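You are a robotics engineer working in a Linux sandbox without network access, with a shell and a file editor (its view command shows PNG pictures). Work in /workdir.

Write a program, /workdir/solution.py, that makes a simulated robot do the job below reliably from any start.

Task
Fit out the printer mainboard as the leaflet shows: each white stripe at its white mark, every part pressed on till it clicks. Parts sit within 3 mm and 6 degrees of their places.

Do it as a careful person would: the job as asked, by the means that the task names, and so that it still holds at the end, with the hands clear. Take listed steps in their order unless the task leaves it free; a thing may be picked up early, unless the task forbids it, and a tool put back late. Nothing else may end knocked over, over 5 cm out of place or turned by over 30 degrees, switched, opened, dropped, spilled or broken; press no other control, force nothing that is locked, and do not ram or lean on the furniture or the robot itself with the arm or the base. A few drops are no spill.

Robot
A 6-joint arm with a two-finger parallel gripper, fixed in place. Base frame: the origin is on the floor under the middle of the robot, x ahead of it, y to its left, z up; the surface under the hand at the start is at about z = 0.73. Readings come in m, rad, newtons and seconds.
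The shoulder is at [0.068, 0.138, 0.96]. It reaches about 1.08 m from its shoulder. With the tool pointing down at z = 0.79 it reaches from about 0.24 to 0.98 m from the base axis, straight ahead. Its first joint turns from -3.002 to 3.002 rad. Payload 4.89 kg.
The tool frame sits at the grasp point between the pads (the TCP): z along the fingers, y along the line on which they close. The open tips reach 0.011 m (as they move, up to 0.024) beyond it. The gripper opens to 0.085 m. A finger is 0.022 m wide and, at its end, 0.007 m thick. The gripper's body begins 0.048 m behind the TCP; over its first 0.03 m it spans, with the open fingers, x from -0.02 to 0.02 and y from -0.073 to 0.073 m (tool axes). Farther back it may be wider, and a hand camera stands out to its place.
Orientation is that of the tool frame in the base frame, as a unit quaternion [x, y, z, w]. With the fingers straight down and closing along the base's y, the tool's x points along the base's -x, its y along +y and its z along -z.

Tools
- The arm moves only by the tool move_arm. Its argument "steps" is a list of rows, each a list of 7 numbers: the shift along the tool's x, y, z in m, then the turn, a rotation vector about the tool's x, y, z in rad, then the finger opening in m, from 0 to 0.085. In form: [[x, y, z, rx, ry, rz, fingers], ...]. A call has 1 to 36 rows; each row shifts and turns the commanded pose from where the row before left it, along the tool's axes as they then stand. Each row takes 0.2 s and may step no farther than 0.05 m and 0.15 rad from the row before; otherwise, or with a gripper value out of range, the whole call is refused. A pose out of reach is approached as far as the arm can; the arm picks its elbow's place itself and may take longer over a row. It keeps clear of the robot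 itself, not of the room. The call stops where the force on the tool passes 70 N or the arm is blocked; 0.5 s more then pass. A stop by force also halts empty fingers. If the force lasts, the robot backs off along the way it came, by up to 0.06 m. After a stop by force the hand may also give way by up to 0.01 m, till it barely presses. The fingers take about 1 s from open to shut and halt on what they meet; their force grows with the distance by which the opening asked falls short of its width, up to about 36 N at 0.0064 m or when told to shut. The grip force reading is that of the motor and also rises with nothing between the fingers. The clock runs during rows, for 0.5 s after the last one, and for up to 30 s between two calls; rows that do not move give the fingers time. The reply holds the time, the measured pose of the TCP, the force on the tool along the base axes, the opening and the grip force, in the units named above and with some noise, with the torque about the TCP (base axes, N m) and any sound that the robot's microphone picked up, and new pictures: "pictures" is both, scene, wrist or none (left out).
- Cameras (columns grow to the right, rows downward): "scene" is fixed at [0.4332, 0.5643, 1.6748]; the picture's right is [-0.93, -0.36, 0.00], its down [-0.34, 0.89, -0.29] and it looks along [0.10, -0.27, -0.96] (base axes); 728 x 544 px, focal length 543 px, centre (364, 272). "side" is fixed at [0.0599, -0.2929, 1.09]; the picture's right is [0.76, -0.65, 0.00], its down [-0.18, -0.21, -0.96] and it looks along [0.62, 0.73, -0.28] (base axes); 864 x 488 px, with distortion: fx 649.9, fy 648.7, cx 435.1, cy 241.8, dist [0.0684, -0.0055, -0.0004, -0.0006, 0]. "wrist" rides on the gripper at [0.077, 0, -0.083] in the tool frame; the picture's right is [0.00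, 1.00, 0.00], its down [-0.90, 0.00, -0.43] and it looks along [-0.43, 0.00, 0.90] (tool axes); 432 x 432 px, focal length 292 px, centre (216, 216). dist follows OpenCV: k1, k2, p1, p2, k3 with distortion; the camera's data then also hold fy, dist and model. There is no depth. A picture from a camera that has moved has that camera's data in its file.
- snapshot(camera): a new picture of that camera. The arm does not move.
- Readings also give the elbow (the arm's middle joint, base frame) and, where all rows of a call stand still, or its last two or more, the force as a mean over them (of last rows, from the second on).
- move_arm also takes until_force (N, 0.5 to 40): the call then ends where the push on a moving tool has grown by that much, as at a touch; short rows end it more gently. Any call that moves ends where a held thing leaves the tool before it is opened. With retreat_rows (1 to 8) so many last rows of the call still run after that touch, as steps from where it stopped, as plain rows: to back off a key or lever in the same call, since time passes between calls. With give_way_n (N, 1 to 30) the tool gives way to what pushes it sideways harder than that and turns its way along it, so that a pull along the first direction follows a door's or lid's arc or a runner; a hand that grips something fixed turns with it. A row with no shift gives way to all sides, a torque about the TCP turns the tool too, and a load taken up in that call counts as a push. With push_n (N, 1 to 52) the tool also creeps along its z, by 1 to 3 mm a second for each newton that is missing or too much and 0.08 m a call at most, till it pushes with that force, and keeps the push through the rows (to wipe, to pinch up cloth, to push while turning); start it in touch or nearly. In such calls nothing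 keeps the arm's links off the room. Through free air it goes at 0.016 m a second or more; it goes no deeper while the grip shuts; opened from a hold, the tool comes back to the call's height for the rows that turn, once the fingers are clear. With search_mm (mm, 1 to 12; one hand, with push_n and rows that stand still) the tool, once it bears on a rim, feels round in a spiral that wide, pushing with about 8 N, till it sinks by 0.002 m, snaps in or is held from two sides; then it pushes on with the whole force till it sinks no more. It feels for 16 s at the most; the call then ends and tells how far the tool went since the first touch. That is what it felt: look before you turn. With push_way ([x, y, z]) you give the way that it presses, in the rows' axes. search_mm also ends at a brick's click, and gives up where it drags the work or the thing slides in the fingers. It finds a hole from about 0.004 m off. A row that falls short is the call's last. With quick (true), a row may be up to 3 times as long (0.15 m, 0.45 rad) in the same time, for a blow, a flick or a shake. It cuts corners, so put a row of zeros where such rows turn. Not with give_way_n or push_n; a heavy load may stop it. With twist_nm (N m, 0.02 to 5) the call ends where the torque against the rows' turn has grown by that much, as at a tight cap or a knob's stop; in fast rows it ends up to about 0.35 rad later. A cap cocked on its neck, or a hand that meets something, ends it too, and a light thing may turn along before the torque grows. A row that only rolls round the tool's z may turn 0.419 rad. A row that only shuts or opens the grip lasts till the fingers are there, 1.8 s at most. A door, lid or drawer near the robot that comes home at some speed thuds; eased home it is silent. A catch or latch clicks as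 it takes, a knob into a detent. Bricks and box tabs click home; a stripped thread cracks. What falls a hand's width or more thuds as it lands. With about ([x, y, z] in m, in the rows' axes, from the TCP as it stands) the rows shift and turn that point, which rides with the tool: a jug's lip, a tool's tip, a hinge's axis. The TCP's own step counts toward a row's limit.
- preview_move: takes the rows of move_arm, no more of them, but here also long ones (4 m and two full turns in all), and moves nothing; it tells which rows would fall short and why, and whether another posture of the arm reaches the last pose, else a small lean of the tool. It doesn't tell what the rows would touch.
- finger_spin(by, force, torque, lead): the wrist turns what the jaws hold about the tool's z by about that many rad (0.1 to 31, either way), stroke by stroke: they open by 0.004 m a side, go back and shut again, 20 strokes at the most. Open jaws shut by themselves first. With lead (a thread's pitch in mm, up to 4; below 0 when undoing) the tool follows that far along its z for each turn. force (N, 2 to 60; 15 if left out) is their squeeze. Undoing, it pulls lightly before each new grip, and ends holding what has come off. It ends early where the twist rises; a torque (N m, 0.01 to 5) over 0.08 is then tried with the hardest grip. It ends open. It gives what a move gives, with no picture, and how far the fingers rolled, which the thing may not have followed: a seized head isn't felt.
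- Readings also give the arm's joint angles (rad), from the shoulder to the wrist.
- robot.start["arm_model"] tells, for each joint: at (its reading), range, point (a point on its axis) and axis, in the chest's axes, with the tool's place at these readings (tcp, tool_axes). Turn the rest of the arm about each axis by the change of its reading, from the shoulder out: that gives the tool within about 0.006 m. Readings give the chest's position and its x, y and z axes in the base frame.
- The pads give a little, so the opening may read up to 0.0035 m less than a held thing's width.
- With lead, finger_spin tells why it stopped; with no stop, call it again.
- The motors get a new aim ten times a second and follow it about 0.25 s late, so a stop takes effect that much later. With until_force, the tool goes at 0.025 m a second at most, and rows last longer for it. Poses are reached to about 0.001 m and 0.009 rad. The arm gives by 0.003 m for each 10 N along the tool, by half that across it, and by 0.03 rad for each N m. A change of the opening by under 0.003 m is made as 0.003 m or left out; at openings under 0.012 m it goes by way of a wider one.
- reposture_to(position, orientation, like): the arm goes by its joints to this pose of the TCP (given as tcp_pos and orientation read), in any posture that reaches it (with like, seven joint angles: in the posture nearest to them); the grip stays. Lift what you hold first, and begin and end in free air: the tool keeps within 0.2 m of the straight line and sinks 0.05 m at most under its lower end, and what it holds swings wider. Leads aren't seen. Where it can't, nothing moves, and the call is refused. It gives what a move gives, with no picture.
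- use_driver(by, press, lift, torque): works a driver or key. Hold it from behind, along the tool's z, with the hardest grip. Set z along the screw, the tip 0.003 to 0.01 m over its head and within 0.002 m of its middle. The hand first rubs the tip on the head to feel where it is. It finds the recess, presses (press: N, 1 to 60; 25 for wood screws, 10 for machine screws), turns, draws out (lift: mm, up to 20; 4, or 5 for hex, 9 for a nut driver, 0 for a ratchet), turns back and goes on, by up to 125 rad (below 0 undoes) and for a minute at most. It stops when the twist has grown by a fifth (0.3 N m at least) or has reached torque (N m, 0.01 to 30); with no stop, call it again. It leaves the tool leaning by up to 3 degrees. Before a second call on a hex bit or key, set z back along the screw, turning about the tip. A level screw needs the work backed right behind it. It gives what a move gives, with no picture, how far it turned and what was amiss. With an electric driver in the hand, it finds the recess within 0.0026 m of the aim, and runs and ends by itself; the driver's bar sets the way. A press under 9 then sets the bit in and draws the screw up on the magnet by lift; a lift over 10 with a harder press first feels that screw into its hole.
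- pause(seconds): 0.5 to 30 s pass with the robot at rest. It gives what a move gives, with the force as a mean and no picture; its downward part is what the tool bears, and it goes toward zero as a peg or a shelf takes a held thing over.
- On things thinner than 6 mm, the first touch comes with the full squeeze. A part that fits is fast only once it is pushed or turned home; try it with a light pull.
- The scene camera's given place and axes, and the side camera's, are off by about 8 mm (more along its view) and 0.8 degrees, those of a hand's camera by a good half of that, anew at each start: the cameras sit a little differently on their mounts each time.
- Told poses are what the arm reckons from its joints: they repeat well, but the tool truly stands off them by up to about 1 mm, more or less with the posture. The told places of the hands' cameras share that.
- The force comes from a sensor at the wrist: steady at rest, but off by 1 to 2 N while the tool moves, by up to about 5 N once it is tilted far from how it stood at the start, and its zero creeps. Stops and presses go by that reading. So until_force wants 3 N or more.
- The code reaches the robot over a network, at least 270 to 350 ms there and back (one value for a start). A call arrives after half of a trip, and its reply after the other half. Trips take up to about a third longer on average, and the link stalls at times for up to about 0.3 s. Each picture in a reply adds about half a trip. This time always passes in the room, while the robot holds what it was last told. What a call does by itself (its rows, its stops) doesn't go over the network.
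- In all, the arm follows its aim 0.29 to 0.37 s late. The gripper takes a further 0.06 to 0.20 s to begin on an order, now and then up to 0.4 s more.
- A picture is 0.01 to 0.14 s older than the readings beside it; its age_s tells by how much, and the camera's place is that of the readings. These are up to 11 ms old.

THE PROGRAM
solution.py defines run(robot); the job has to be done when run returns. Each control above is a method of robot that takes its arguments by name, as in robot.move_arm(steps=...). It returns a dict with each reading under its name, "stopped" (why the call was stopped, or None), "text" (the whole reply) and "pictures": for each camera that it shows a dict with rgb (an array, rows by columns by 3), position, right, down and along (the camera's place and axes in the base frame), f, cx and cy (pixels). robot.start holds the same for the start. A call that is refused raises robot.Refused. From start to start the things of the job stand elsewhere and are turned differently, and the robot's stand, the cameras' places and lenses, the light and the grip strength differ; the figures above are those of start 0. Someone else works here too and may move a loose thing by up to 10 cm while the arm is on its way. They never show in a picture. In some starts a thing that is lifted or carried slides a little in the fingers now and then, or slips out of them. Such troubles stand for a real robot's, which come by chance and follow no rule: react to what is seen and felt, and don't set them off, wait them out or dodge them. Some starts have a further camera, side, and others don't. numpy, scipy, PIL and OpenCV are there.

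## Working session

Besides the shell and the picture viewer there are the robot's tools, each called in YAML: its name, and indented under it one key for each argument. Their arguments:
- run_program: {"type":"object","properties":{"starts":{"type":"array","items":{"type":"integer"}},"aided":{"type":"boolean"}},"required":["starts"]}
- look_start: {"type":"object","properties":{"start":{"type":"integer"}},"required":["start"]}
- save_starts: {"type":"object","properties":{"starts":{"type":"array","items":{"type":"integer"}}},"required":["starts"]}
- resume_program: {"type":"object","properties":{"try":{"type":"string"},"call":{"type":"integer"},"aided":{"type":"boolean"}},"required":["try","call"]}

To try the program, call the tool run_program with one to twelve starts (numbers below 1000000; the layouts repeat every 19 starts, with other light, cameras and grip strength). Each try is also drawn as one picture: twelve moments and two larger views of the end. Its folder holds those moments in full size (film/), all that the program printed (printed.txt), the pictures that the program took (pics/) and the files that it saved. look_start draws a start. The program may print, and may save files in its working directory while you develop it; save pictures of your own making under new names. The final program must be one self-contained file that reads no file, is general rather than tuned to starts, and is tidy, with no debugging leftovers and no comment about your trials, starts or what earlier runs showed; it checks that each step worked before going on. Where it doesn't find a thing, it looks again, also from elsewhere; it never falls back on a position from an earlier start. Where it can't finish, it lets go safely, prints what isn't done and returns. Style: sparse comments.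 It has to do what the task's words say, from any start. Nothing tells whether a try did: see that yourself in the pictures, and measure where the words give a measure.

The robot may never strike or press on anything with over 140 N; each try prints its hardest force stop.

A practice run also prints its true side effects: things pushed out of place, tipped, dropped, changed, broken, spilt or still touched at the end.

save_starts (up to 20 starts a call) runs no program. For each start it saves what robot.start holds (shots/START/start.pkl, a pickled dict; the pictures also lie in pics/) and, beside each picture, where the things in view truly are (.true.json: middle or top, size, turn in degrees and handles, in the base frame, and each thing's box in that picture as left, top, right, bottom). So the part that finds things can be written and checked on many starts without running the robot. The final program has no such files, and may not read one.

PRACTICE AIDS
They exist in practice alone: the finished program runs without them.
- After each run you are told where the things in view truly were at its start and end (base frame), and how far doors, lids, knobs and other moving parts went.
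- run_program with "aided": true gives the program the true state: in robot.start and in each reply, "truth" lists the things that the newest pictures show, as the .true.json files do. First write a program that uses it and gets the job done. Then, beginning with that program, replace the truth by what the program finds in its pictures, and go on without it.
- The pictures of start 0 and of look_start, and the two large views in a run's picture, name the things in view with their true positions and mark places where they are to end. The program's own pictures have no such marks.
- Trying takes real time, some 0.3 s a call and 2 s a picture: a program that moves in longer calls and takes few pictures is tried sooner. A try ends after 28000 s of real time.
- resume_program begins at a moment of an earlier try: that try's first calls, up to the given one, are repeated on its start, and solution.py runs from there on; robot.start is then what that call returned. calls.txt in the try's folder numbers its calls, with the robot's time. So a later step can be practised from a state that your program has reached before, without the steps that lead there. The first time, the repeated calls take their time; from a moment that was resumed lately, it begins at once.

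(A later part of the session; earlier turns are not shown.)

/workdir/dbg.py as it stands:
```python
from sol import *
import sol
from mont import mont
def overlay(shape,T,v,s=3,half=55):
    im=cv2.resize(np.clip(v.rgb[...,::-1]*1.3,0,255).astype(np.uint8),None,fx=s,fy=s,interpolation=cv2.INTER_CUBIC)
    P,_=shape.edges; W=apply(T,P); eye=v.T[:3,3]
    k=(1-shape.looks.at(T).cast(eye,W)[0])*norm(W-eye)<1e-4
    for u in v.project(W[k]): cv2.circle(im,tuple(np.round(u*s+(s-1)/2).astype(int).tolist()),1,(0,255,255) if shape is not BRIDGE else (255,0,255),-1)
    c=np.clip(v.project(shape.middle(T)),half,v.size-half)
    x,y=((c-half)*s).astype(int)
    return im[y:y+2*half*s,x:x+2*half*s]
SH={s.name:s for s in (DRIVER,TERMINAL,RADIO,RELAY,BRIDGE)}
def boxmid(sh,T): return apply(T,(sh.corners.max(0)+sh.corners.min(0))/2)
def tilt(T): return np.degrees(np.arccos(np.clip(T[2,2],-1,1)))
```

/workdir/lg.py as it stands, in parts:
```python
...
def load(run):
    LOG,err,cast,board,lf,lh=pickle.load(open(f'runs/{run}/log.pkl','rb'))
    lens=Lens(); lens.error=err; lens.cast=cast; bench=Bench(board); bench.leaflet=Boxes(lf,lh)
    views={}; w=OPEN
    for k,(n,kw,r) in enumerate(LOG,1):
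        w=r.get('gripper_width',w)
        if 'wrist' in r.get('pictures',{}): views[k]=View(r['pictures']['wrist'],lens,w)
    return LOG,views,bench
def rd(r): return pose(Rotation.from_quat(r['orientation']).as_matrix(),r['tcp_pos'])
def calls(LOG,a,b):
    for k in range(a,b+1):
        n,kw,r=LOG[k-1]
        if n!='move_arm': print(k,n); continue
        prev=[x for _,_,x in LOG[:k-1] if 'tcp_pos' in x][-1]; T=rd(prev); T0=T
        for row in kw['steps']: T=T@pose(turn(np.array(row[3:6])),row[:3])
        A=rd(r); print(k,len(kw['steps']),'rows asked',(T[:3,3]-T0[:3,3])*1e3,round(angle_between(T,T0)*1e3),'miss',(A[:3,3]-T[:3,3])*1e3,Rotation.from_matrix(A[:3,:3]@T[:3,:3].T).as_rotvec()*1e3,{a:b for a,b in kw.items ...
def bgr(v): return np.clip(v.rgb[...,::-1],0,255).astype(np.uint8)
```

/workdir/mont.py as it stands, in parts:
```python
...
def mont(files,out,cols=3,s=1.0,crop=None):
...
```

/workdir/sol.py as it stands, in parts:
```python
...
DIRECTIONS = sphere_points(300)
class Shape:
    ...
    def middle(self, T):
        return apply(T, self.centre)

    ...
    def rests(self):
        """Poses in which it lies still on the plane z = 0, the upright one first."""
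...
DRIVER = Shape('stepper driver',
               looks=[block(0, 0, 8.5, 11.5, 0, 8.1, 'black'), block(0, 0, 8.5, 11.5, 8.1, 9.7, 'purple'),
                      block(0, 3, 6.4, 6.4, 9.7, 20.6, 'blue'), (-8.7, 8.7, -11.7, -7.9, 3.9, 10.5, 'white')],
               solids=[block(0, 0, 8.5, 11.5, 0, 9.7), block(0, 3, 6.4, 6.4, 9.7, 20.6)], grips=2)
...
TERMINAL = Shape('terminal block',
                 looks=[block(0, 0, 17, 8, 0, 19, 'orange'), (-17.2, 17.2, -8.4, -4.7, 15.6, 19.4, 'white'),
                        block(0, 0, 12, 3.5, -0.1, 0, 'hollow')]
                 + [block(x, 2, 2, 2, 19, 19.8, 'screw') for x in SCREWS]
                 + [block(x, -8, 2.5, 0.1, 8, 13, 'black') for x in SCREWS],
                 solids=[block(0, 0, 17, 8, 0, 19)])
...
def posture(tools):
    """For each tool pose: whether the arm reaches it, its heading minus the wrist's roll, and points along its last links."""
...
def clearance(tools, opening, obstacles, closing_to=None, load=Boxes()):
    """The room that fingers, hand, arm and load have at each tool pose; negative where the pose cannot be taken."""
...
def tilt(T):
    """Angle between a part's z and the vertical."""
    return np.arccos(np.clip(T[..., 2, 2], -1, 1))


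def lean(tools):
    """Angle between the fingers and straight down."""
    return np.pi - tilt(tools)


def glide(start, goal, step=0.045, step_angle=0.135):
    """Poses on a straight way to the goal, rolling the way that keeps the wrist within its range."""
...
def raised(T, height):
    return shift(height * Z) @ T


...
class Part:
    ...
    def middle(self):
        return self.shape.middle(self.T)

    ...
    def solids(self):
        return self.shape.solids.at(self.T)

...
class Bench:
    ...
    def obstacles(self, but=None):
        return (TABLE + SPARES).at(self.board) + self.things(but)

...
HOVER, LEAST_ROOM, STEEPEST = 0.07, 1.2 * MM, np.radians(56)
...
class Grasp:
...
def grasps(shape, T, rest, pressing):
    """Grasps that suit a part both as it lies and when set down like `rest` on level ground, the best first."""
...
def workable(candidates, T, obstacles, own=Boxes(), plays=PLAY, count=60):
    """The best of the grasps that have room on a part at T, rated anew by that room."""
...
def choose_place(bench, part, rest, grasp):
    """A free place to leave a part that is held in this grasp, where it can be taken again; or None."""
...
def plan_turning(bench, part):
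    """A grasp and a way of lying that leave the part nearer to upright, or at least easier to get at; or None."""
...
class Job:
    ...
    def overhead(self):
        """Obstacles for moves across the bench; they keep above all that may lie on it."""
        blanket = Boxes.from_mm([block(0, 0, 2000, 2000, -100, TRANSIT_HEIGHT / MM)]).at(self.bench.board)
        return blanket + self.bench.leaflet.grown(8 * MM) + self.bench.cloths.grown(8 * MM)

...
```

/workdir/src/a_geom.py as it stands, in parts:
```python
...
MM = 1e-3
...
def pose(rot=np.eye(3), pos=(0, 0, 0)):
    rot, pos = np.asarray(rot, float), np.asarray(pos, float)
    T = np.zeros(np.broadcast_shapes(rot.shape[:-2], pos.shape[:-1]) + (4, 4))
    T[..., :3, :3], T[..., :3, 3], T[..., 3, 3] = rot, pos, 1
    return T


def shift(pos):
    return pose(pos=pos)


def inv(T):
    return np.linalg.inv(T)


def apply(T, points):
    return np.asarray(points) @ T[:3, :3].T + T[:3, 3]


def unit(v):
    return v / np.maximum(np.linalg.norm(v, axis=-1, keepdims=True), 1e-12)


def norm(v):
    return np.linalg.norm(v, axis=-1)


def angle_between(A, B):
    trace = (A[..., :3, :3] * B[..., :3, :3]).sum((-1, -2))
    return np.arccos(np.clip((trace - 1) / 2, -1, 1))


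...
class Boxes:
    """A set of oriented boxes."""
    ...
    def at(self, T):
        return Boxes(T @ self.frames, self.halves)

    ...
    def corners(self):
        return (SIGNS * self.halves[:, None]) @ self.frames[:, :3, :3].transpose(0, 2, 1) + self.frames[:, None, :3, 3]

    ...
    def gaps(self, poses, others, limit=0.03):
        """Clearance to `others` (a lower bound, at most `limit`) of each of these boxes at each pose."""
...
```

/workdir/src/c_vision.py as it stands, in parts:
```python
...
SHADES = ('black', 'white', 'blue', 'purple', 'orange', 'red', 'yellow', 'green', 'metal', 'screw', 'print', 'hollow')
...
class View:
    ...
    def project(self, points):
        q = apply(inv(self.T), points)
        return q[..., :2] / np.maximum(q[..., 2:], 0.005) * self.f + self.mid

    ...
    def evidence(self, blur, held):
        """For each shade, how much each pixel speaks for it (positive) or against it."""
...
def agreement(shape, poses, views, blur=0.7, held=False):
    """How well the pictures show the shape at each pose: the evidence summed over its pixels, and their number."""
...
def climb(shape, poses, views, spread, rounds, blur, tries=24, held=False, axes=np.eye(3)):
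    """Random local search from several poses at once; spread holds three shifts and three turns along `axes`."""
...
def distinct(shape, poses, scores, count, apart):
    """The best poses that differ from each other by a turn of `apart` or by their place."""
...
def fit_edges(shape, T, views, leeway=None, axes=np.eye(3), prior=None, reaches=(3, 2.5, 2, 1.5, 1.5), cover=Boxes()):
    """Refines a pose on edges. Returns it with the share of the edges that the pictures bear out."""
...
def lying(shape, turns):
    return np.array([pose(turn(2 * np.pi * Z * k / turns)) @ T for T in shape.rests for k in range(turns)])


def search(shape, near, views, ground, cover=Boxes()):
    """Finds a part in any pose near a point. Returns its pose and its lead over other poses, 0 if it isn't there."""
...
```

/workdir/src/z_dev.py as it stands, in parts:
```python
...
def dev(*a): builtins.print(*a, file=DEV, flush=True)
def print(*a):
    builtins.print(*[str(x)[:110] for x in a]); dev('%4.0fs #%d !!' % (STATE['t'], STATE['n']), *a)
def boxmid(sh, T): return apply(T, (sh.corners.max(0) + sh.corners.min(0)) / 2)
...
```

```bash
cd /workdir; cat > t_hand.py <<'E'
from lg import *
D=pickle.load(open('hand_007.pkl','rb'))
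def first(sh,T,v):
    T1,s=fit_edges(sh,T,[v],(2*MM,0.3*MM,0.05*MM,1e-3,1e-3,1e-3),v.tool[:3,:3],reaches=(3,2,1.5))
    return (T1 if s>0.5 else T),s
def second(sh,T,v):
    y=v.tool[:3,1]; down=unit(y*y[2]-Z); axes=np.c_[np.cross(y,down),y,down]
    tight=(0.05*MM,0.3*MM,2*MM,1e-3,1e-3,1e-3); loose=(0.2*MM,0.3*MM,2*MM,1e-3,0.1,1e-3)
    fits=[fit_edges(sh,T,[v],tight,axes,reaches=(3,2,1.5))]
    starts=shift(np.arange(0,0.016,0.001)[:,None]*down)@T
    poses,sc=climb(sh,starts[::3],[v],np.array([0.3*MM,0,2*MM,0,0.15,0]),6,0.7,held=True,axes=axes)
    for P in poses[np.argsort(-sc)[:2]]: fits.append(fit_edges(sh,P,[v],loose,axes,reaches=(3,2,1.5)))
    k=np.argmax([s+0.12*(i==0) for i,(_,s) in enumerate(fits)])
    return *fits[k],k
R=[]
for a,b in D:
    sh=SH[a['name']]; va,vb=[View(x['pic'],x['lens'],x['width']) for x in (a,b)]
    pressing=abs(a['gt'][2,2]+1)<1e-3
    T,s1=first(sh,va.tool@inv(a['gt']),va); held=inv(va.tool)@T
    T2,s2,k=second(sh,vb.tool@held,vb); h2=inv(vb.tool)@T2
    e=boxmid(sh,h2)-b['p']; eo=boxmid(sh,b['held'])-b['p']
    T3,s3,k3=second(sh,raised(vb.tool@held,6*MM),vb); d3=norm(sh.middle(T3)-sh.middle(T2))
    R.append((pressing,s1,s2,k,*e*1e3,*eo*1e3,d3*1e3,np.degrees(angle_between(h2,held))))
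    if k or s2<0.4 or d3>1.5*MM: print(b['run'][4:],b['k'],a['name'][:4],'P' if pressing else 'T','s %.2f %.2f k%d'%(s1,s2,k),'e',e*1e3,'old',eo*1e3,'rot %.1f'%R[-1][-1],'synthetic %.1f s%.2f'%(d3*1e3,s3))
R=np.array(R,float); np.set_printoptions(precision=2)
for p in (1,0): r=R[R[:,0]==p]; print(p,len(r),'new',r[:,4:7].mean(0),r[:,4:7].std(0),'old',r[:,7:10].mean(0),r[:,7:10].std(0),'min s',r[:,1].min(),r[:,2].min())
E
time python3 t_hand.py
```

```text
start0 42 step T s 0.27 0.56 k1 e [-0.4 -0.3  0.6] old [ 0.8 -0.3 -1. ] rot 0.0 synthetic 0.8 s0.52
start0 78 step T s 0.89 0.74 k1 e [ 0.9 -0.1  1.1] old [ 0.5 -0.1 -0.8] rot 10.1 synthetic 0.5 s0.76
start0 194 step T s 0.29 0.67 k2 e [-6.3  0.1  8.5] old [0.3 0.1 0.2] rot 1.1 synthetic 1.4 s0.79
start0 256 step T s 0.62 0.36 k0 e [ 1.  -0.3 -0.9] old [ 0.6 -0.4 -0.4] rot 0.0 synthetic 0.4 s0.35
start0 272 step T s 0.69 0.66 k0 e [ 0.3 -0.1 -0.6] old [ 0.1 -0.1 -0.6] rot 0.0 synthetic 1.6 s0.62
start0 364 radi T s 0.37 0.32 k2 e [ 0.1  0.2 -0.4] old [ 1.  -0.4 -0.9] rot 5.1 synthetic 0.9 s0.35
start10 74 step T s 0.38 0.69 k1 e [-0.3 -0.   1. ] old [ 0.2 -0.2  0.1] rot 7.2 synthetic 1.7 s0.71
start10 126 step T s 0.42 0.46 k0 e [-1.4  0.1  1.8] old [ 0.2  0.1 -1.1] rot 0.0 synthetic 3.1 s0.76
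start10 162 step T s 0.52 0.55 k0 e [-1.7  0.4  2.9] old [-0.   0.3  0.3] rot 0.0 synthetic 1.8 s0.85
start10 198 step T s 0.59 0.72 k0 e [-1.1  0.4 -0.1] old [-1.1  0.4  0. ] rot 0.0 synthetic 2.8 s0.68
start10 290 bed  P s 0.95 0.73 k0 e [ 0.2 -0.4  0.2] old [ 0.3 -0.4  0.1] rot 0.0 synthetic 2.0 s0.86
start11 42 step T s 0.80 0.46 k0 e [-0.4  0.4 -1.4] old [-0.5  0.4 -0.8] rot 0.0 synthetic 2.2 s0.62
start11 117 step T s 0.35 0.67 k2 e [-4.5 -0.2  6. ] old [-0.1  0.1 -0.3] rot 3.8 synthetic 0.2 s0.66
start11 153 step T s 0.69 0.56 k0 e [-0.1 -0.4 -0.7] old [-0.2 -0.4 -0.5] rot 0.0 synthetic 1.6 s0.51
start11 189 step T s 0.36 0.46 k0 e [-1.3 -0.3  1.1] old [-0.9 -0.2  0.4] rot 0.0 synthetic 3.1 s0.40
start12 26 step T s 0.37 0.78 k1 e [ 0.8  0.1 -0.2] old [-0.1  0.1  0.4] rot 2.6 synthetic 0.6 s0.75
start12 75 step T s 0.45 0.41 k0 e [-2.   0.1  1.1] old [-1.1  0.1 -0.1] rot 0.0 synthetic 1.8 s0.57
start12 127 step T s 0.45 0.60 k1 e [-7.4  0.6  9.1] old [-1.2  0.6  0.7] rot 2.2 synthetic 2.3 s0.57
start12 179 step T s 0.46 0.79 k1 e [-5.5  0.4  7. ] old [-0.1  0.4  0.3] rot 1.9 synthetic 0.2 s0.80
start12 234 step T s 0.62 0.33 k0 e [-0.6  0.3 -0.2] old [-0.5  0.3 -0.4] rot 0.0 synthetic 0.9 s0.98
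start12 250 step T s 0.37 0.75 k0 e [ 0.1  0.2 -0.9] old [ 0.   0.2 -0.4] rot 0.0 synthetic 1.7 s0.74
start14 42 step T s 0.46 0.77 k0 e [-0.6 -0.1 -0.2] old [-0.8 -0.1  0.1] rot 0.0 synthetic 2.4 s0.80
start14 74 step T s 0.35 0.71 k1 e [-1.   0.5  2.7] old [0.9 0.5 0. ] rot 3.1 synthetic 0.1 s0.71
start15 26 step T s 0.34 0.66 k0 e [-0.2 -0.7 -1. ] old [-0.6 -0.7 -0. ] rot 0.0 synthetic 1.5 s0.61
start15 78 step T s 0.57 0.48 k0 e [-0.8  0.2 -0. ] old [0.5 0.2 0. ] rot 0.0 synthetic 3.7 s0.36
start15 201 step T s 0.33 0.66 k2 e [-5.8  0.6  6.9] old [ 0.5  0.4 -0.2] rot 0.5 synthetic 1.5 s0.65
start15 237 step T s 0.53 0.60 k0 e [-0.   0.2 -0.9] old [ 0.   0.2 -0.8] rot 0.0 synthetic 1.6 s0.55
start15 253 step T s 0.57 0.75 k2 e [-0.2 -0.6 -0.2] old [-0.5 -0.6 -0.3] rot 3.4 synthetic 1.4 s0.66
start15 301 step T s 0.17 0.83 k0 e [-0.9  0.2  1.5] old [ 0.6 -0.1 -0.7] rot 0.0 synthetic 9.3 s0.55
start15 337 term P s 0.64 0.48 k0 e [-1.1 -0.2 -0.2] old [-1.  -0.2  0.2] rot 0.0 synthetic 1.5 s0.58
start2 42 step T s 0.42 0.65 k1 e [-7.9  0.  10.1] old [-0.2 -0.  -1. ] rot 2.9 synthetic 8.4 s0.49
start2 142 step T s 0.32 0.49 k2 e [ 0.3  0.3 -1.2] old [ 0.3  0.3 -0.8] rot 2.3 synthetic 3.3 s0.51
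start2 178 step T s 0.40 0.74 k2 e [ 3.4 -0.3 -3.7] old [ 0.8 -0.2 -0.5] rot 2.5 synthetic 0.6 s0.50
start2 246 step T s 0.45 0.76 k2 e [-5.8  0.   7.9] old [ 0.9 -0.  -0.9] rot 1.1 synthetic 0.8 s0.76
start2 316 term T s 0.63 0.62 k0 e [ 0.6 -0.1  0.9] old [ 0.9 -0.1  0.4] rot 0.0 synthetic 3.1 s0.92
start2 359 radi P s 0.47 0.75 k1 e [-0.1  0.2  1.3] old [ 0.4 -0.   0.6] rot 0.7 synthetic 0.3 s0.75
start3 78 step T s 0.47 0.67 k1 e [-1.5  0.5  0.8] old [-1.3  0.6  0.6] rot 4.0 synthetic 1.2 s0.69
start3 94 step T s 0.48 0.62 k0 e [0.1 0.8 0.2] old [-0.4  0.9  0.8] rot 0.0 synthetic 1.6 s0.69
start3 163 step T s 0.31 0.73 k1 e [-2.1  0.6  1.9] old [ 0.1  0.7 -0.7] rot 2.4 synthetic 3.7 s0.70
start4 33 step T s 0.36 0.36 k0 e [-1.1  0.5  0.1] old [-0.4  0.8 -0.1] rot 0.0 synthetic 4.1 s0.33
start4 85 step T s 0.57 0.48 k1 e [ 1.3  0.  -2. ] old [ 0.7 -0.4 -0.5] rot 4.5 synthetic 1.5 s0.48
start4 137 step T s 0.38 0.52 k0 e [-0.4  0.3  1.4] old [ 1.1  0.1 -0.6] rot 0.0 synthetic 3.0 s0.40
start4 189 step T s 0.40 0.43 k0 e [-0.9 -0.4  1.1] old [ 0.8 -0.8 -1.3] rot 0.0 synthetic 5.2 s0.48
start6 158 step T s 0.39 0.49 k0 e [ 0.3 -0.3 -0.6] old [ 0.4 -0.3 -0.5] rot 0.0 synthetic 6.0 s0.58
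start6 246 step T s 0.36 0.52 k0 e [-0.6 -0.   1.8] old [ 0.3 -0.1  0.6] rot 0.0 synthetic 3.3 s0.55
start7 49 step T s 0.37 0.44 k1 e [-11.7  -0.4  10.2] old [-0.3 -0.2 -1.4] rot 2.0 synthetic 22.4 s0.50
start7 121 step T s 0.43 0.99 k2 e [ 0.  -0.2 -0.5] old [-0.9  0.1 -0.3] rot 13.4 synthetic 0.7 s0.98
start7 137 step T s 0.52 1.00 k2 e [-0.3 -0.4  3.5] old [-1.2 -0.2  0.9] rot 26.4 synthetic 5.9 s0.07
start7 153 step T s 0.52 0.67 k1 e [4.2 0.1 7.7] old [-0.7  0.3  0. ] rot 41.5 synthetic 0.1 s0.67
start7 212 step T s 0.31 0.35 k0 e [ 0.2  0.5 -2.2] old [-0.8  0.5 -1.2] rot 0.0 synthetic 2.0 s0.50
start7 271 step T s 0.41 0.51 k0 e [-1.5 -0.1  1.1] old [ 2.6 -0.1  0. ] rot 0.0 synthetic 7.8 s0.67
start7 333 term T s 0.34 0.38 k0 e [ 1.7 -0.5 -2.8] old [ 0.8 -0.1 -2. ] rot 0.0 synthetic 0.8 s0.35
start7 349 term P s 0.71 0.57 k0 e [-0.8  0.  -0.2] old [-0.7  0.  -0. ] rot 0.0 synthetic 1.7 s0.64
1 80 new [-0.15 -0.03 -0.02] [0.52 0.37 0.57] old [-0.14 -0.04  0.05] [0.44 0.37 0.52] min s 0.40291677373681245 0.4137732460220509
0 115 new [-0.53  0.01  0.62] [2.02 0.41 2.47] old [-0.03  0.02 -0.16] [0.65 0.43 0.56] min s 0.08821059469038597 0.32094089018346894
real	0m34.856s
user	0m34.206s
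sys	0m1.072s
```

```bash
cd /workdir; grep -n -m1 -B16 "no free way" runs/007_start14/dev.txt | cut -c1-220; tail -14 runs/007_start14/dev.txt | cut -c1-200; cat > t_a.py <<'E'
from lg import *
LOG,views,bench=load('007_start14')
EV=pickle.load(open('runs/007_start14/ev.pkl','rb'))
calls(LOG,157,166)
for k in (160,166):
    r=LOG[k-1][2]; T=rd(r); print(r['tcp_pos'],r['joint angles'],np.degrees(lean(T)),T[:3,2],posture(T)[:2])
print(bench.leaflet.corners())
E
python3 t_a.py
```

```text
63- 390s #130 press: {} height [-16.8  28.4  -0.4] F [2.0, 1.6, 2.8]
64- 395s #133 release: at [-16.8  28.4  -0.4]
65- 397s #134 seen_in_place: True err [-1.1  0.1  0.3] t0/0 yaw -90/-90.0
66- 397s #134 fit: =========== stepper driver
67- 409s #137 examine: stepper driver [790 522 746] err [ 0.2 -0.2  0.5] t90/90 yaw -52/116.0
68- 409s #137 plan_turning: w23 play12 m2.23 lean 0->0 tip [-5.2  0.   4.8] to t90
69- 422s #141 descend: left -0.7
70- 424s #142 look_in_hand: slid 1.0 sup 0.63 moved [ 0.9 -0.4 -0.6] 2.6deg w-0.1 err [-0.7  0.2  0.4] t93/90 yaw 114/118.0
71- 433s #146 look_in_hand: slid 0.6 sup 0.52 moved [ 0.3 -0.4 -0.6] 2.7deg w-0.1 err [-0.1 -0.8 -0.6] t90/88 yaw 173/-3.0
72-      [148] stopped in row 9: touch F[0.3, 0.2, 1.4]
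73- 439s #148 descend: left 8.3
74- 444s #151 release: at [-188.9   70.9    0.8]
75- 451s #153 examine: stepper driver [772 519 746] err [ 0.5 -0.5  0.4] t103/100 yaw -179/-180.0
76- 451s #153 plan_turning: w23 play12 m2.19 lean 8->5 tip [-4.4  0.   5.2] to t90
77- 466s #157 descend: left -0.5
78- 467s #158 look_in_hand: slid 0.6 sup 0.56 moved [ 0.8 -0.2 -0.1] 2.0deg w0.1 err [ 0.  -0.1  0.3] t105/100 yaw -179/178.0
79: 471s #160 !! stepper driver: no free way for the arm
 471s #160 !! stepper driver: no free way for the arm
 471s #160 !! Stopped: the stepper driver could not be fitted. Not fitted: stepper driver, stepper driver, terminal block, radio module, bed relay, fan bridge
      [162] stopped in row 21: touch F[0.2, 0.1, 0.7]
 488s #162 descend: left 66.1
 493s #165 release: at [-189.6   70.3    2.6]
END step [-16.9  28.   10. ] -90.0 0
END step [-189.9   60.5    0. ] -180.0 100
END step [-50.9  28.1  10. ] -90.0 0
END step [-264.7  126.7    0. ] -36.0 90
END term [-212.3 -116.5   -9. ] -108.0 90
END bed  [199.3 124.5   3. ] 16.0 0
END radi [183.9 -24.5  -1. ] 149.0 0
END fan  [-35.7 140.1  12. ] 95.0 0
cpu 54 wall 619
157 5 rows asked [ 0.8  0.3 -4.2] 3 miss [ 0.7 -0.7 -0.5] [-1.4 -0.8  7.5] {'until_force': 4} t 465.5 w 0.0357 F [-0.3, 0.1, 0.8] 
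158 1 rows asked [0. 0. 0.] 0 miss [-0.1  0.   0.1] [0. 0. 0.] {} t 467.3 w 0.0231 F [-0.2, 0.1, 0.7] 
159 3 rows asked [ 0. -0. 15.] 0 miss [0.1 0.3 0.4] [ 0.  0. -0.] {} t 469.3 w 0.0229 F [-0.4, -0.1, -0.4] 
160 2 rows asked [ 0.  -0.1 38.4] 0 miss [-0.1  0.2 -0.2] [-0.  2.  0.] {} t 470.6 w 0.0229 F [-0.3, 0.0, -0.1] 
161 36 rows asked [ -0.   -0.  -35.7] 0 miss [ 0.9  0.2 -0.6] [ 0. -2. -0.] {'until_force': 3} t 483.3 w 0.0229 F [0.0, 0.1, 0.4] 
162 36 rows asked [  0.1   0.  -35.7] 0 miss [ 0.8  0.2 18.1] [-0.  0.  0.] {'until_force': 3} t 488.5 w 0.0229 F [0.2, 0.1, 0.7] STOP
163 1 rows asked [0. 0. 0.] 0 miss [-0.1  0.   0. ] [0. 0. 0.] {} t 489.9 w 0.0353 F [0.2, 0.0, 0.4] 
164 4 rows asked [ 0. -0. 15.] 0 miss [ 0.2  0.  -0.4] [ 0.  0. -0.] {} t 491.7 w 0.0353 F [0.1, 0.1, -0.2] 
165 2 rows asked [ 0.  -0.1 39.5] 0 miss [ 0.3 -0.9  0.4] [ 0.  0. -0.] {} t 493.0 w 0.0353 F [-0.1, 0.1, 0.2] 
166 8 rows asked [-115.8 -188.9  112.9] 133 miss [-0.5  0.6 -0.7] [ 2.  0. -2.] {} t 495.7 w 0.0853 F [-0.2, 0.6, 0.4] 
[0.7744, 0.5189, 0.8207] [0.492, 1.068, 0.0, 0.803, 1.99, 1.628, 0.48] 7.456275661394639 [ 0.1  0.  -1. ] (array([ True]), array([0.]))
[0.6603, 0.33, 0.9335] [0.305, 0.52, 0.0, 1.454, 1.974, 1.569, 0.307] 0.11459146352773315 [ 0.  0. -1.] (array([ True]), array([-0.]))
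[[[1.1 0.6 0.7]
  [0.9 0.6 0.7]
  [1.2 0.5 0.9]
  [1.1 0.6 1. ]
  [1.  0.1 0.7]
  [0.9 0.1 0.7]
  [1.2 0.1 0.9]
  [1.1 0.1 1. ]]]
```

```bash
cd /workdir; python3 - <<'E'
import re,glob,collections
C=collections.Counter()
for f in sorted(glob.glob('runs/007*/dev.txt')):
    L=open(f).read().split('\n'); seq=[]
    for l in L:
        m=re.search(r'examine: (\w+) .* t(\d+)/',l)
        if m: seq.append('%s%s'%(m[1][0] if not seq or seq[-1][-1] in '|!' else '>',m[2]))
        m=re.search(r'plan_turning: w(\d+) play(\d+) m(\S+) lean (\d+)->(\d+).*to t(\d+)',l)
        if m: seq.append('(w%s m%.1f %s:%s t%s)'%(m[1],float(m[3]),m[4],m[5],m[6]))
        if 'fit: ====' in l: seq.append(' |')
        if '!!' in l and 'All' not in l and 'no free' not in l: seq.append(' SLIP!' if 'left the' in l else ' X!')
    print(f[14:-8],''.join(seq))
E
cat > t_a.py <<'E'
from lg import *
LOG,views,bench=load('007_start14')
EV=pickle.load(open('runs/007_start14/ev.pkl','rb'))
e=[e for e in EV if e[0]=='exam'][-1]
for n,T,s in e[4]: p=Part(SH[n],T); p.sure=s; bench.loose.append(p)
bench.fitted=[Part(SH[n],T) for n,T in e[5]]; bench.cloths=Boxes(e[6],e[7])
part=min(bench.loose,key=lambda p:norm(p.T-e[3]).sum())
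g,rest=plan_turning(bench,part); place=choose_place(bench,part,rest,g)
goal=raised(place@g.tool,HOVER); start=rd(LOG[159][2]); np.set_printoptions(precision=3)
print(goal,posture(goal)[:2])
job=Job.__new__(Job); job.bench=bench; ob=job.overhead(); load_=part.shape.solids.at(inv(g.tool))
path=glide(start,goal); print(clearance(np.r_[[start],path],0.013,ob,load=load_))
print([ (round(tilt(r)),) for r in DRIVER.rests])
for r in DRIVER.rests[:1]:
    c=grasps(DRIVER,part.T,r,False); print(len(c),[round(x.merit,2) for x in c[:5]],len(workable(c,part.T,bench.obstacles(part),part.solids)))
E
python3 t_a.py
```

```text
0 s90(w23 m2.2 0:0 t90)>90(w13 m1.6 45:45 t0)>0 |s90(w13 m1.6 45:45 t0)>0 |s90(w23 m2.2 0:0 t90)>101(w23 m2.2 6:5 t90)>100(w23 m2.2 5:5 t90)>101(w23 m2.2 6:5 t90)>101(w23 m2.2 6:5 t90)>90(w13 m1.6 45:45 t0)>0 |s90(w17 m1.3 45:45 t0) SLIP!s100(w23 m2.2 5:5 t90) SLIP!s127(w17 m2.1 17:20 t90)>90(w13 m1.8 45:45 t0)>0 |t0 |r0 SLIP!r180(w26 m1.9 45:45 t90) X!r180(w26 m1.9 45:45 t90)>90(w26 m1.9 45:45 t0)>0 |b0 |f0 |
10 s90(w23 m2.2 0:0 t90)>100(w23 m2.2 5:5 t90)>100(w23 m2.2 5:5 t90)>90(w13 m1.6 45:45 t0)>0 |s90(w23 m2.2 0:0 t90)>90(w13 m1.6 45:45 t0)>0 |s90(w13 m1.6 45:45 t0)>0 |s90(w13 m1.6 45:45 t0)>0 |t24(w34 m2.0 24:10 t0)>0 |r0 |b0 |f0 |
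11 s90(w23 m2.2 0:0 t90)>90(w13 m1.6 45:45 t0)>0 |s99(w23 m2.2 4:5 t90)>100(w23 m2.2 5:5 t90)>90(w13 m1.6 45:45 t0) X!s90(w13 m1.6 45:45 t0)>0 |s90(w13 m1.4 45:45 t0)>0 |s90(w13 m1.6 45:45 t0)>0 |t0 |r35(w36 m2.1 20:15 t0)>0 |b0 |f0 |
12 s90(w23 m2.2 0:0 t90)>99(w23 m2.2 4:5 t90) SLIP!s90(w23 m2.2 0:0 t90)>90(w13 m1.6 45:45 t0)>0 |s90(w23 m2.2 0:0 t90)>90(w13 m1.6 45:45 t0)>0 |s101(w23 m2.2 6:5 t90)>90(w13 m1.6 45:45 t0)>0 |s180(w23 m1.9 45:45 t90) SLIP!s127(w17 m2.1 17:20 t90)>90(w13 m1.8 45:45 t0)>0 |t0 |r0 |b0 |f0 |
14 s90(w23 m2.2 0:0 t90)>101(w23 m2.2 6:5 t90)>101(w23 m2.2 6:5 t90)>90(w13 m1.6 45:45 t0)>0 |s90(w13 m1.6 45:45 t0)>0 |s90(w23 m2.2 0:0 t90)>103(w23 m2.2 8:5 t90) X!
15 s90(w13 m1.4 45:45 t0)>0 |s90(w23 m2.1 0:0 t90)>90(w13 m1.6 45:45 t0)>0 |s99(w23 m2.2 5:5 t90)>100(w23 m2.2 5:5 t90)>100(w23 m2.2 6:5 t90)>100(w23 m2.2 5:5 t90)>99(w23 m2.2 4:5 t90)>90(w13 m1.6 45:45 t0) X!s90(w13 m1.6 45:45 t0)>0 |s124(w23 m2.0 10:40 t90)>100(w23 m2.2 5:5 t90)>99(w23 m2.2 4:5 t90)>100(w23 m2.2 5:5 t90)>90(w13 m1.6 45:45 t0)>0 |t0 |r0 |b0 |f0 |
16 s90(w13 m1.6 45:45 t0)>0 SLIP!s0 |s90(w13 m1.4 45:45 t0)>0 |s180(w23 m1.8 45:45 t90)>90(w13 m1.6 45:45 t0)>0 |s125(w23 m1.7 18:25 t90) SLIP!s0 |t90(w34 m2.2 0:0 t90)>90(w34 m1.9 45:45 t0)>0 |r0 |b0 |f72
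2 s90(w23 m2.2 0:0 t90)>90(w13 m1.6 45:45 t0)>0 |s100(w23 m2.1 5:5 t90)>100(w23 m2.2 5:5 t90)>100(w23 m2.2 5:5 t90)>100(w23 m2.2 5:5 t90)>90(w13 m1.6 45:45 t0)>0 |s90(w13 m1.6 45:45 t0)>0 |s90(w23 m2.2 0:0 t90)>100(w23 m2.2 5:5 t90)>90(w13 m1.6 45:45 t0)>0 |t13(w34 m1.9 22:35 t0)>90(w34 m2.3 0:0 t90)>90(w34 m1.9 45:45 t0)>0 |r0 X!r0 |b0 |f0 |
3 s90(w13 m1.5 45:45 t0)>0 SLIP!s0 |s90(w23 m2.2 0:0 t90) SLIP!s90(w23 m2.2 0:0 t90)>99(w23 m2.2 4:5 t90)>99(w23 m2.2 4:5 t90)>90(w13 m1.6 45:45 t0) X!s90(w13 m1.6 45:45 t0) SLIP!s99(w23 m2.2 4:5 t90)>90(w13 m1.5 45:45 t0)>0 |s98(w23 m2.2 3:5 t90)>99(w23 m2.2 4:5 t90)>98(w13 m1.3 53:45 t0) SLIP!s84(w13 m1.8 41:10 t90)>90(w13 m1.5 45:45 t0)>0 SLIP!s0 |s180(w23 m1.6 45:45 t90)>90(w13 m1.6 45:45 t0)>0 |t0 |r0 |b0 |f0 |
4 s90(w13 m1.6 45:45 t0) X!s90(w13 m1.6 45:45 t0)>0 |s90(w23 m2.2 0:0 t90)>90(w13 m1.6 45:45 t0)>0 |s100(w17 m2.1 5:5 t90)>90(w17 m1.6 45:45 t0)>0 |s101(w17 m2.2 6:5 t90)>90(w17 m1.6 45:45 t0)>0 |t0 |r0 |b0 |f0 |
6 s90(w23 m2.2 0:0 t90)>90(w13 m1.6 45:45 t0)>0 |s90(w23 m2.1 0:0 t90)>100(w23 m2.2 5:5 t90)>101(w23 m2.2 6:5 t90)>100(w23 m2.2 5:5 t90)>101(w23 m2.2 6:5 t90)>90(w13 m1.6 45:45 t0)>0 |s68(w13 m1.7 33:35 t0)>0 |s90(w23 m2.2 0:0 t90)>90(w13 m1.6 45:45 t0)>0 |t0 |r0 |b0 |f0 |
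7 s90(w23 m2.2 0:0 t90)>90(w13 m1.6 45:45 t0) X!s90(w13 m1.6 45:45 t0)>0 |s90(w13 m1.4 45:45 t0) X!s100(w23 m2.2 5:5 t90)>98(w13 m1.3 53:45 t0) SLIP!s127(w17 m2.1 17:20 t90)>127(w17 m2.1 17:20 t90)>127(w17 m2.1 17:20 t90)>90(w13 m1.8 45:45 t0) X!s90(w13 m1.8 45:45 t0)>0 |s90(w13 m1.6 45:45 t0)>0 |s90(w23 m2.2 0:0 t90)>90(w13 m1.6 45:45 t0) X!s90(w13 m1.6 45:45 t0)>0 SLIP!s0 SLIP!s0 |t90(w34 m1.9 45:45 t0)>0 |r0 |b0 |f0 |
[[-0.996 -0.002 -0.087  0.761]
 [-0.002  1.    -0.     0.518]
 [ 0.087 -0.    -0.996  0.836]
 [ 0.     0.     0.     1.   ]] (array([ True]), array([0.004]))
[0.    0.009 0.017]
[(0,), (90,), (90,), (90,), (90,), (127,), (180,)]
10 [np.float64(0.67), np.float64(0.63), np.float64(0.62), np.float64(0.57), np.float64(0.51)] 7
```

```bash
cd /workdir; cat >> t_a.py <<'E'
h=[e for e in EV if e[0]=='hand'][-1]; held,gt=h[3],h[4]
bench.loose.remove(part); g=Grasp(gt,h[5],1)
for rest in DRIVER.rests[1:5]:
    place=choose_place(bench,part,rest,g)
    if place is None: continue
    goal=raised(place@inv(held),HOVER); path=glide(start,goal); print(goal[:3,3],np.degrees(lean(goal)),posture(goal)[:2],clearance(np.r_[[start],path],0.013,ob,load=part.shape.solids.at(held)))
print([ (j['range'],j['at']) for j in LOG and pickle.load(open('shots/0/start.pkl','rb'))['arm_model']['joints']])
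E
python3 t_a.py | tail -8; grep -n "terminal" runs/007_start2/dev.txt | cut -c1-150
```

```text
[[-0.996 -0.002 -0.087  0.761]
 [-0.002  1.    -0.     0.518]
 [ 0.087 -0.    -0.996  0.836]
 [ 0.     0.     0.     1.   ]] (array([ True]), array([0.004]))
[0.    0.009 0.017]
[(0,), (90,), (90,), (90,), (90,), (127,), (180,)]
10 [np.float64(0.67), np.float64(0.63), np.float64(0.62), np.float64(0.57), np.float64(0.51)] 7
[0.762 0.519 0.836] 7.012880583636655 (array([False]), array([0.005])) [ 0.     0.009 -1.   ]
139: 763s #273 examine: terminal block [679 681 737] err [-0.6 -0.3 -0.1] t13/90 yaw -149/31.0
147: 818s #289 search: terminal block 2 views lead 0.05
148: 823s #290 search: terminal block 3 views lead 0.06
149: 823s #290 search: terminal block 2 views lead 0.06
150: 832s #291 examine: terminal block [664 610 746] err [-0.1 -0.3 -0. ] t90/90 yaw -90/-90.0
158: 878s #307 examine: terminal block [662 610 746] err [-0.3  0.1 -0. ] t90/90 yaw 90/90.0
166: 926s #323 examine: terminal block [644 610 748] err [-0.3 -0.1  0.5] t0/0 yaw 29/29.0
177: 969s #340 fit: =========== terminal blockTraceback (most recent call last):
  File "/workdir/t_a.py", line 22, in <module>
    print([ (j['range'],j['at']) for j in LOG and pickle.load(open('shots/0/start.pkl','rb'))['arm_model']['joints']])
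                                                  ~~~~~~~~~~~~~~~~~~~~~~~~~~~~~~~~~~~~~~~~~~~~~~~~~~~~~~~~^^^^^^^^^^
KeyError: 'joints'
```

```bash
cd /workdir; cat > t_a.py <<'E'
from lg import *
am=pickle.load(open('shots/0/start.pkl','rb'))['arm_model']; print(str(am)[:900])
LOG,views,bench=load('007_start2')
EV=pickle.load(open('runs/007_start2/ev.pkl','rb'))
ims=[]
for e in EV:
    if e[0]=='exam' and e[1] in (273,291,307):
        ks=[k for k in views if e[1]-(4 if e[1]==291 else 2)<k<=e[1]]
        for k in ks:
            v=views[k]; c=np.clip(v.project(TERMINAL.middle(e[3])),50,382).astype(int)
            raw=cv2.resize(np.clip(bgr(v)*1.3,0,255).astype(np.uint8)[c[1]-50:c[1]+50,c[0]-50:c[0]+50],None,fx=3,fy=3,interpolation=cv2.INTER_CUBIC)
            ims.append(np.vstack([raw,overlay(TERMINAL,e[3],v,3,50)]))
mont(ims,'m.png',4)
E
python3 t_a.py
```

```text
{'at': [-0.05463, 0.06388, 0.0, 1.93697, 2.00207, 1.57184, -0.05463], 'range': [[-2.96706, 2.96706], [-1.65806, 1.95477], [0.0, 0.0], [0.03491, 2.86234], [-1.15192, 4.76475], [-2.96706, 2.96706], [-3.05433, 3.05433]], 'point': [[0.06, 0.0, 0.0], [0.0675, 0.1378, 0.0], [0.0675, 0.1378, 0.0], [0.0875, 0.0055, 0.4241], [0.4433, -0.014, 0.2607], [0.4502, 0.1128, 0.2607], [0.5502, 0.1073, 0.1608]], 'axis': [[0.0, 0.0, 1.0], [0.0547, 0.9985, 0.0], [0.0, 0.0, 0.0], [0.0547, 0.9985, 0.0], [-0.0547, -0.9985, 0.0], [-0.9985, 0.0547, -0.0013], [0.0013, -0.0011, -1.0]], 'slides': [False, False, False, False, False, False, False], 'tcp': [0.5504, 0.1071, 0.0188], 'tool_axes': [[-1.0, 0.0, -0.0013], [0.0, 1.0, -0.0011], [0.0013, -0.0011, -1.0]]}
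```

View /workdir/m.png

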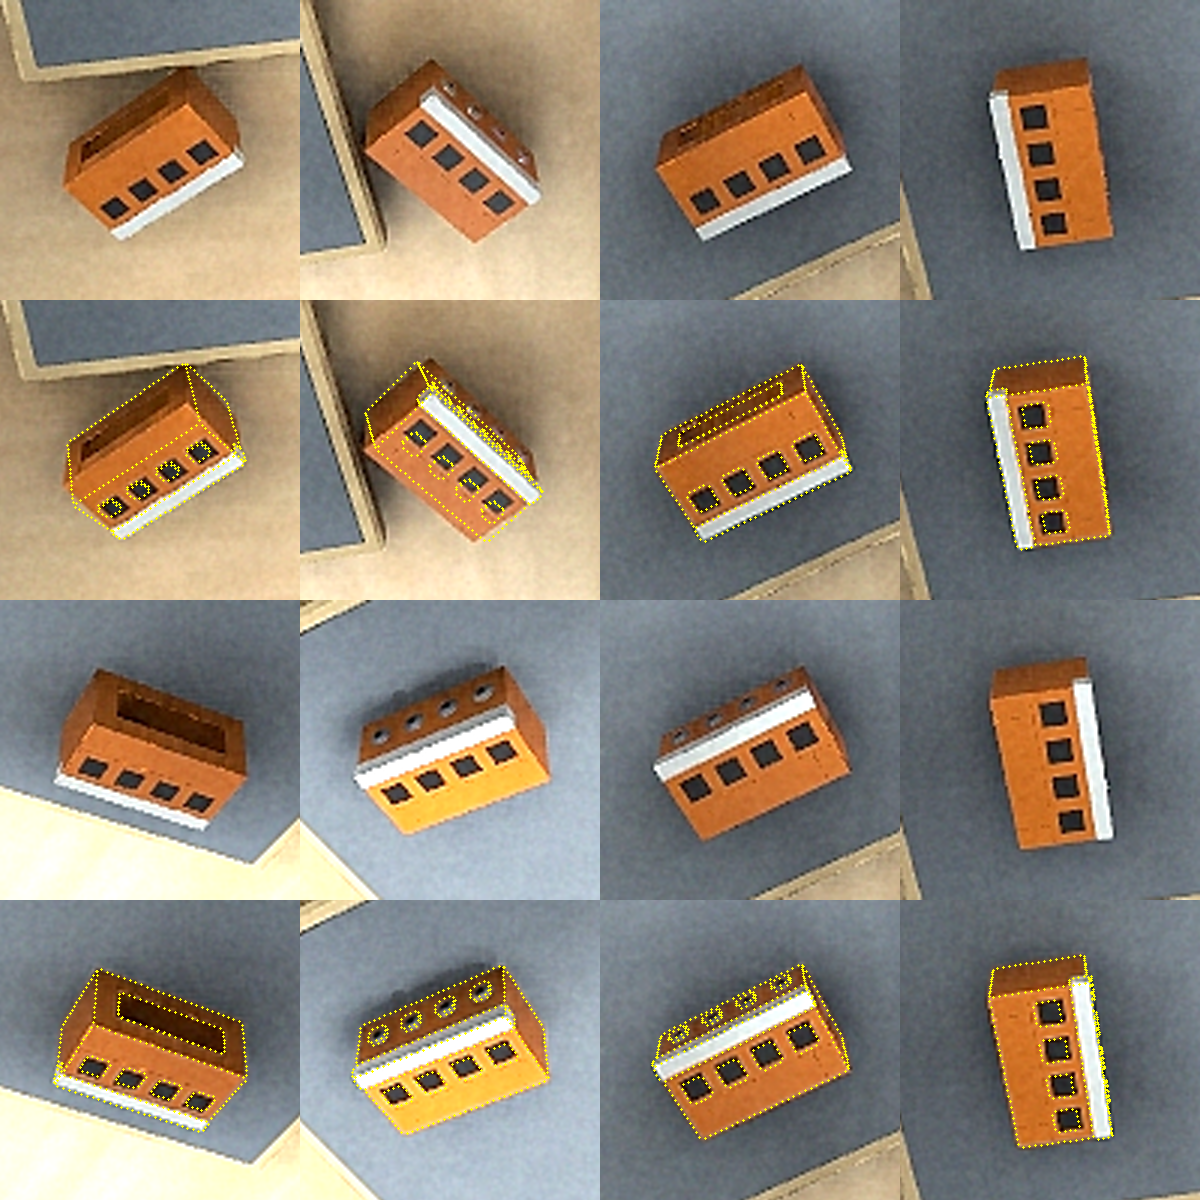

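```bash
cd /workdir; cat > t_a.py <<'E'
from lg import *
LOG,views,bench=load('007_start2')
EV=pickle.load(open('runs/007_start2/ev.pkl','rb')); np.set_printoptions(precision=2)
for e in EV:
    if e[0]=='exam' and e[1] in (273,291):
        vs=[views[k] for k in ((272,273) if e[1]==273 else (288,289))]
        near=TERMINAL.middle(e[3]); L=lying(TERMINAL,36); P=pose(L[:,:3,:3],near-L[:,:3,:3]@TERMINAL.centre)
        P,s=climb(TERMINAL,P,vs,np.r_[2*MM,2*MM,2*MM,0,0,0.1],6,0.7); P,s=distinct(TERMINAL,P,s,4,0.5)
        for T in [e[3],*P]:
            T,sup=fit_edges(TERMINAL,T,vs); tot,ar=agreement(TERMINAL,T,vs)
            print('t%.0f'%tilt(T),T[2,:3],'tot',tot,ar,'sup %.2f'%sup,'gap',TERMINAL.solids.gaps(T,bench.ground).min()*1e3)
            pts,sh,shown=TERMINAL.skin
            for v in vs:
                u=v.project(apply(T,pts)).round().astype(int); ev=v.evidence(0.7,False)[sh,u[:,1]+1,u[:,0]+1]
                w=shown[(T[:3,:3].T@(v.T[:3,3]-near)@DIRECTIONS.T).argmax()]
                print('     ',{SHADES[k]:(round(float((ev*w)[sh==k].sum()/max(w[sh==k].sum(),1e-9)),2),int(w[sh==k].sum()*1e6)) for k in set(sh)})
        print()
E
python3 t_a.py
```

```text
t13 [0.   0.22 0.97] tot [2635.46] [3545.02] sup 0.50 gap -3.1547922470374443
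      {'black': (0.0, 0), 'white': (1.47, 83), 'orange': (0.82, 746), 'screw': (0.1, 53), 'hollow': (0.0, 0)}
      {'black': (-1.0, 8), 'white': (1.41, 133), 'orange': (0.51, 434), 'screw': (-0.09, 64), 'hollow': (0.0, 0)}
t93 [-0.   -1.   -0.05] tot [2674.14] [3900.1] sup 0.83 gap -0.4676741607305534
      {'black': (-0.08, 85), 'white': (1.38, 116), 'orange': (0.89, 555), 'screw': (0.0, 0), 'hollow': (0.24, 63)}
      {'black': (-0.59, 81), 'white': (0.97, 158), 'orange': (0.69, 544), 'screw': (0.12, 39), 'hollow': (0.0, 0)}
t5 [-0.02  0.08  1.  ] tot [2354.21] [3690.34] sup 0.56 gap -4.321669102331025
      {'black': (0.0, 0), 'white': (1.06, 101), 'orange': (0.82, 684), 'screw': (-0.32, 59), 'hollow': (0.0, 0)}
      {'black': (-1.0, 33), 'white': (1.08, 160), 'orange': (0.45, 507), 'screw': (0.16, 64), 'hollow': (0.0, 0)}
t76 [-0.01  0.97  0.24] tot [1566.08] [3894.99] sup 0.54 gap -4.29581479502909
      {'black': (0.0, 0), 'white': (-1.0, 4), 'orange': (0.73, 770), 'screw': (0.0, 0), 'hollow': (0.21, 44)}
      {'black': (0.0, 0), 'white': (-0.99, 83), 'orange': (0.23, 746), 'screw': (0.78, 53), 'hollow': (0.0, 0)}
t95 [ 0.01  1.   -0.09] tot [1319.04] [3952.79] sup 0.56 gap -3.570771023126841
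      {'black': (0.0, 0), 'white': (-1.0, 62), 'orange': (0.73, 761), 'screw': (-0.91, 44), 'hollow': (0.0, 0)}
      {'black': (0.0, 0), 'white': (-0.99, 5), 'orange': (0.23, 779), 'screw': (0.0, 0), 'hollow': (-0.48, 85)}

t94 [-0.   -1.   -0.07] tot [2898.49] [3908.5] sup 0.81 gap -0.7954532257870919
      {'black': (0.12, 82), 'white': (0.87, 110), 'orange': (0.79, 553), 'screw': (0.0, 0), 'hollow': (0.27, 86)}
      {'black': (-0.04, 89), 'white': (1.26, 123), 'orange': (0.87, 476), 'screw': (0.83, 0), 'hollow': (0.09, 5)}
t94 [-0.   -1.   -0.07] tot [2898.49] [3908.5] sup 0.81 gap -0.7957796713495349
      {'black': (0.12, 82), 'white': (0.87, 110), 'orange': (0.79, 553), 'screw': (0.0, 0), 'hollow': (0.27, 86)}
      {'black': (-0.04, 89), 'white': (1.26, 123), 'orange': (0.87, 476), 'screw': (0.83, 0), 'hollow': (0.09, 5)}
t9 [-0.    0.16  0.99] tot [3055.82] [4051.28] sup 0.76 gap -3.535910954223814
      {'black': (0.0, 0), 'white': (1.18, 110), 'orange': (0.75, 653), 'screw': (0.09, 63), 'hollow': (0.0, 0)}
      {'black': (0.0, 0), 'white': (1.32, 114), 'orange': (0.76, 591), 'screw': (-0.28, 63), 'hollow': (0.0, 0)}
t176 [ 0.03 -0.06 -1.  ] tot [2188.81] [3481.86] sup 0.77 gap -3.8006020273888605
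      {'black': (0.0, 0), 'white': (-0.96, 3), 'orange': (0.69, 633), 'screw': (0.0, 0), 'hollow': (0.42, 147)}
      {'black': (0.0, 0), 'white': (-0.75, 5), 'orange': (0.73, 430), 'screw': (0.0, 0), 'hollow': (0.38, 155)}
t89 [-0.    1.    0.02] tot [2072.02] [4145.87] sup 0.60 gap -0.3452798498463552
      {'black': (0.0, 0), 'white': (-0.61, 49), 'orange': (0.6, 752), 'screw': (0.21, 37), 'hollow': (0.0, 0)}
      {'black': (0.0, 0), 'white': (-0.55, 18), 'orange': (0.5, 726), 'screw': (1.0, 23), 'hollow': (0.0, 0)}
```

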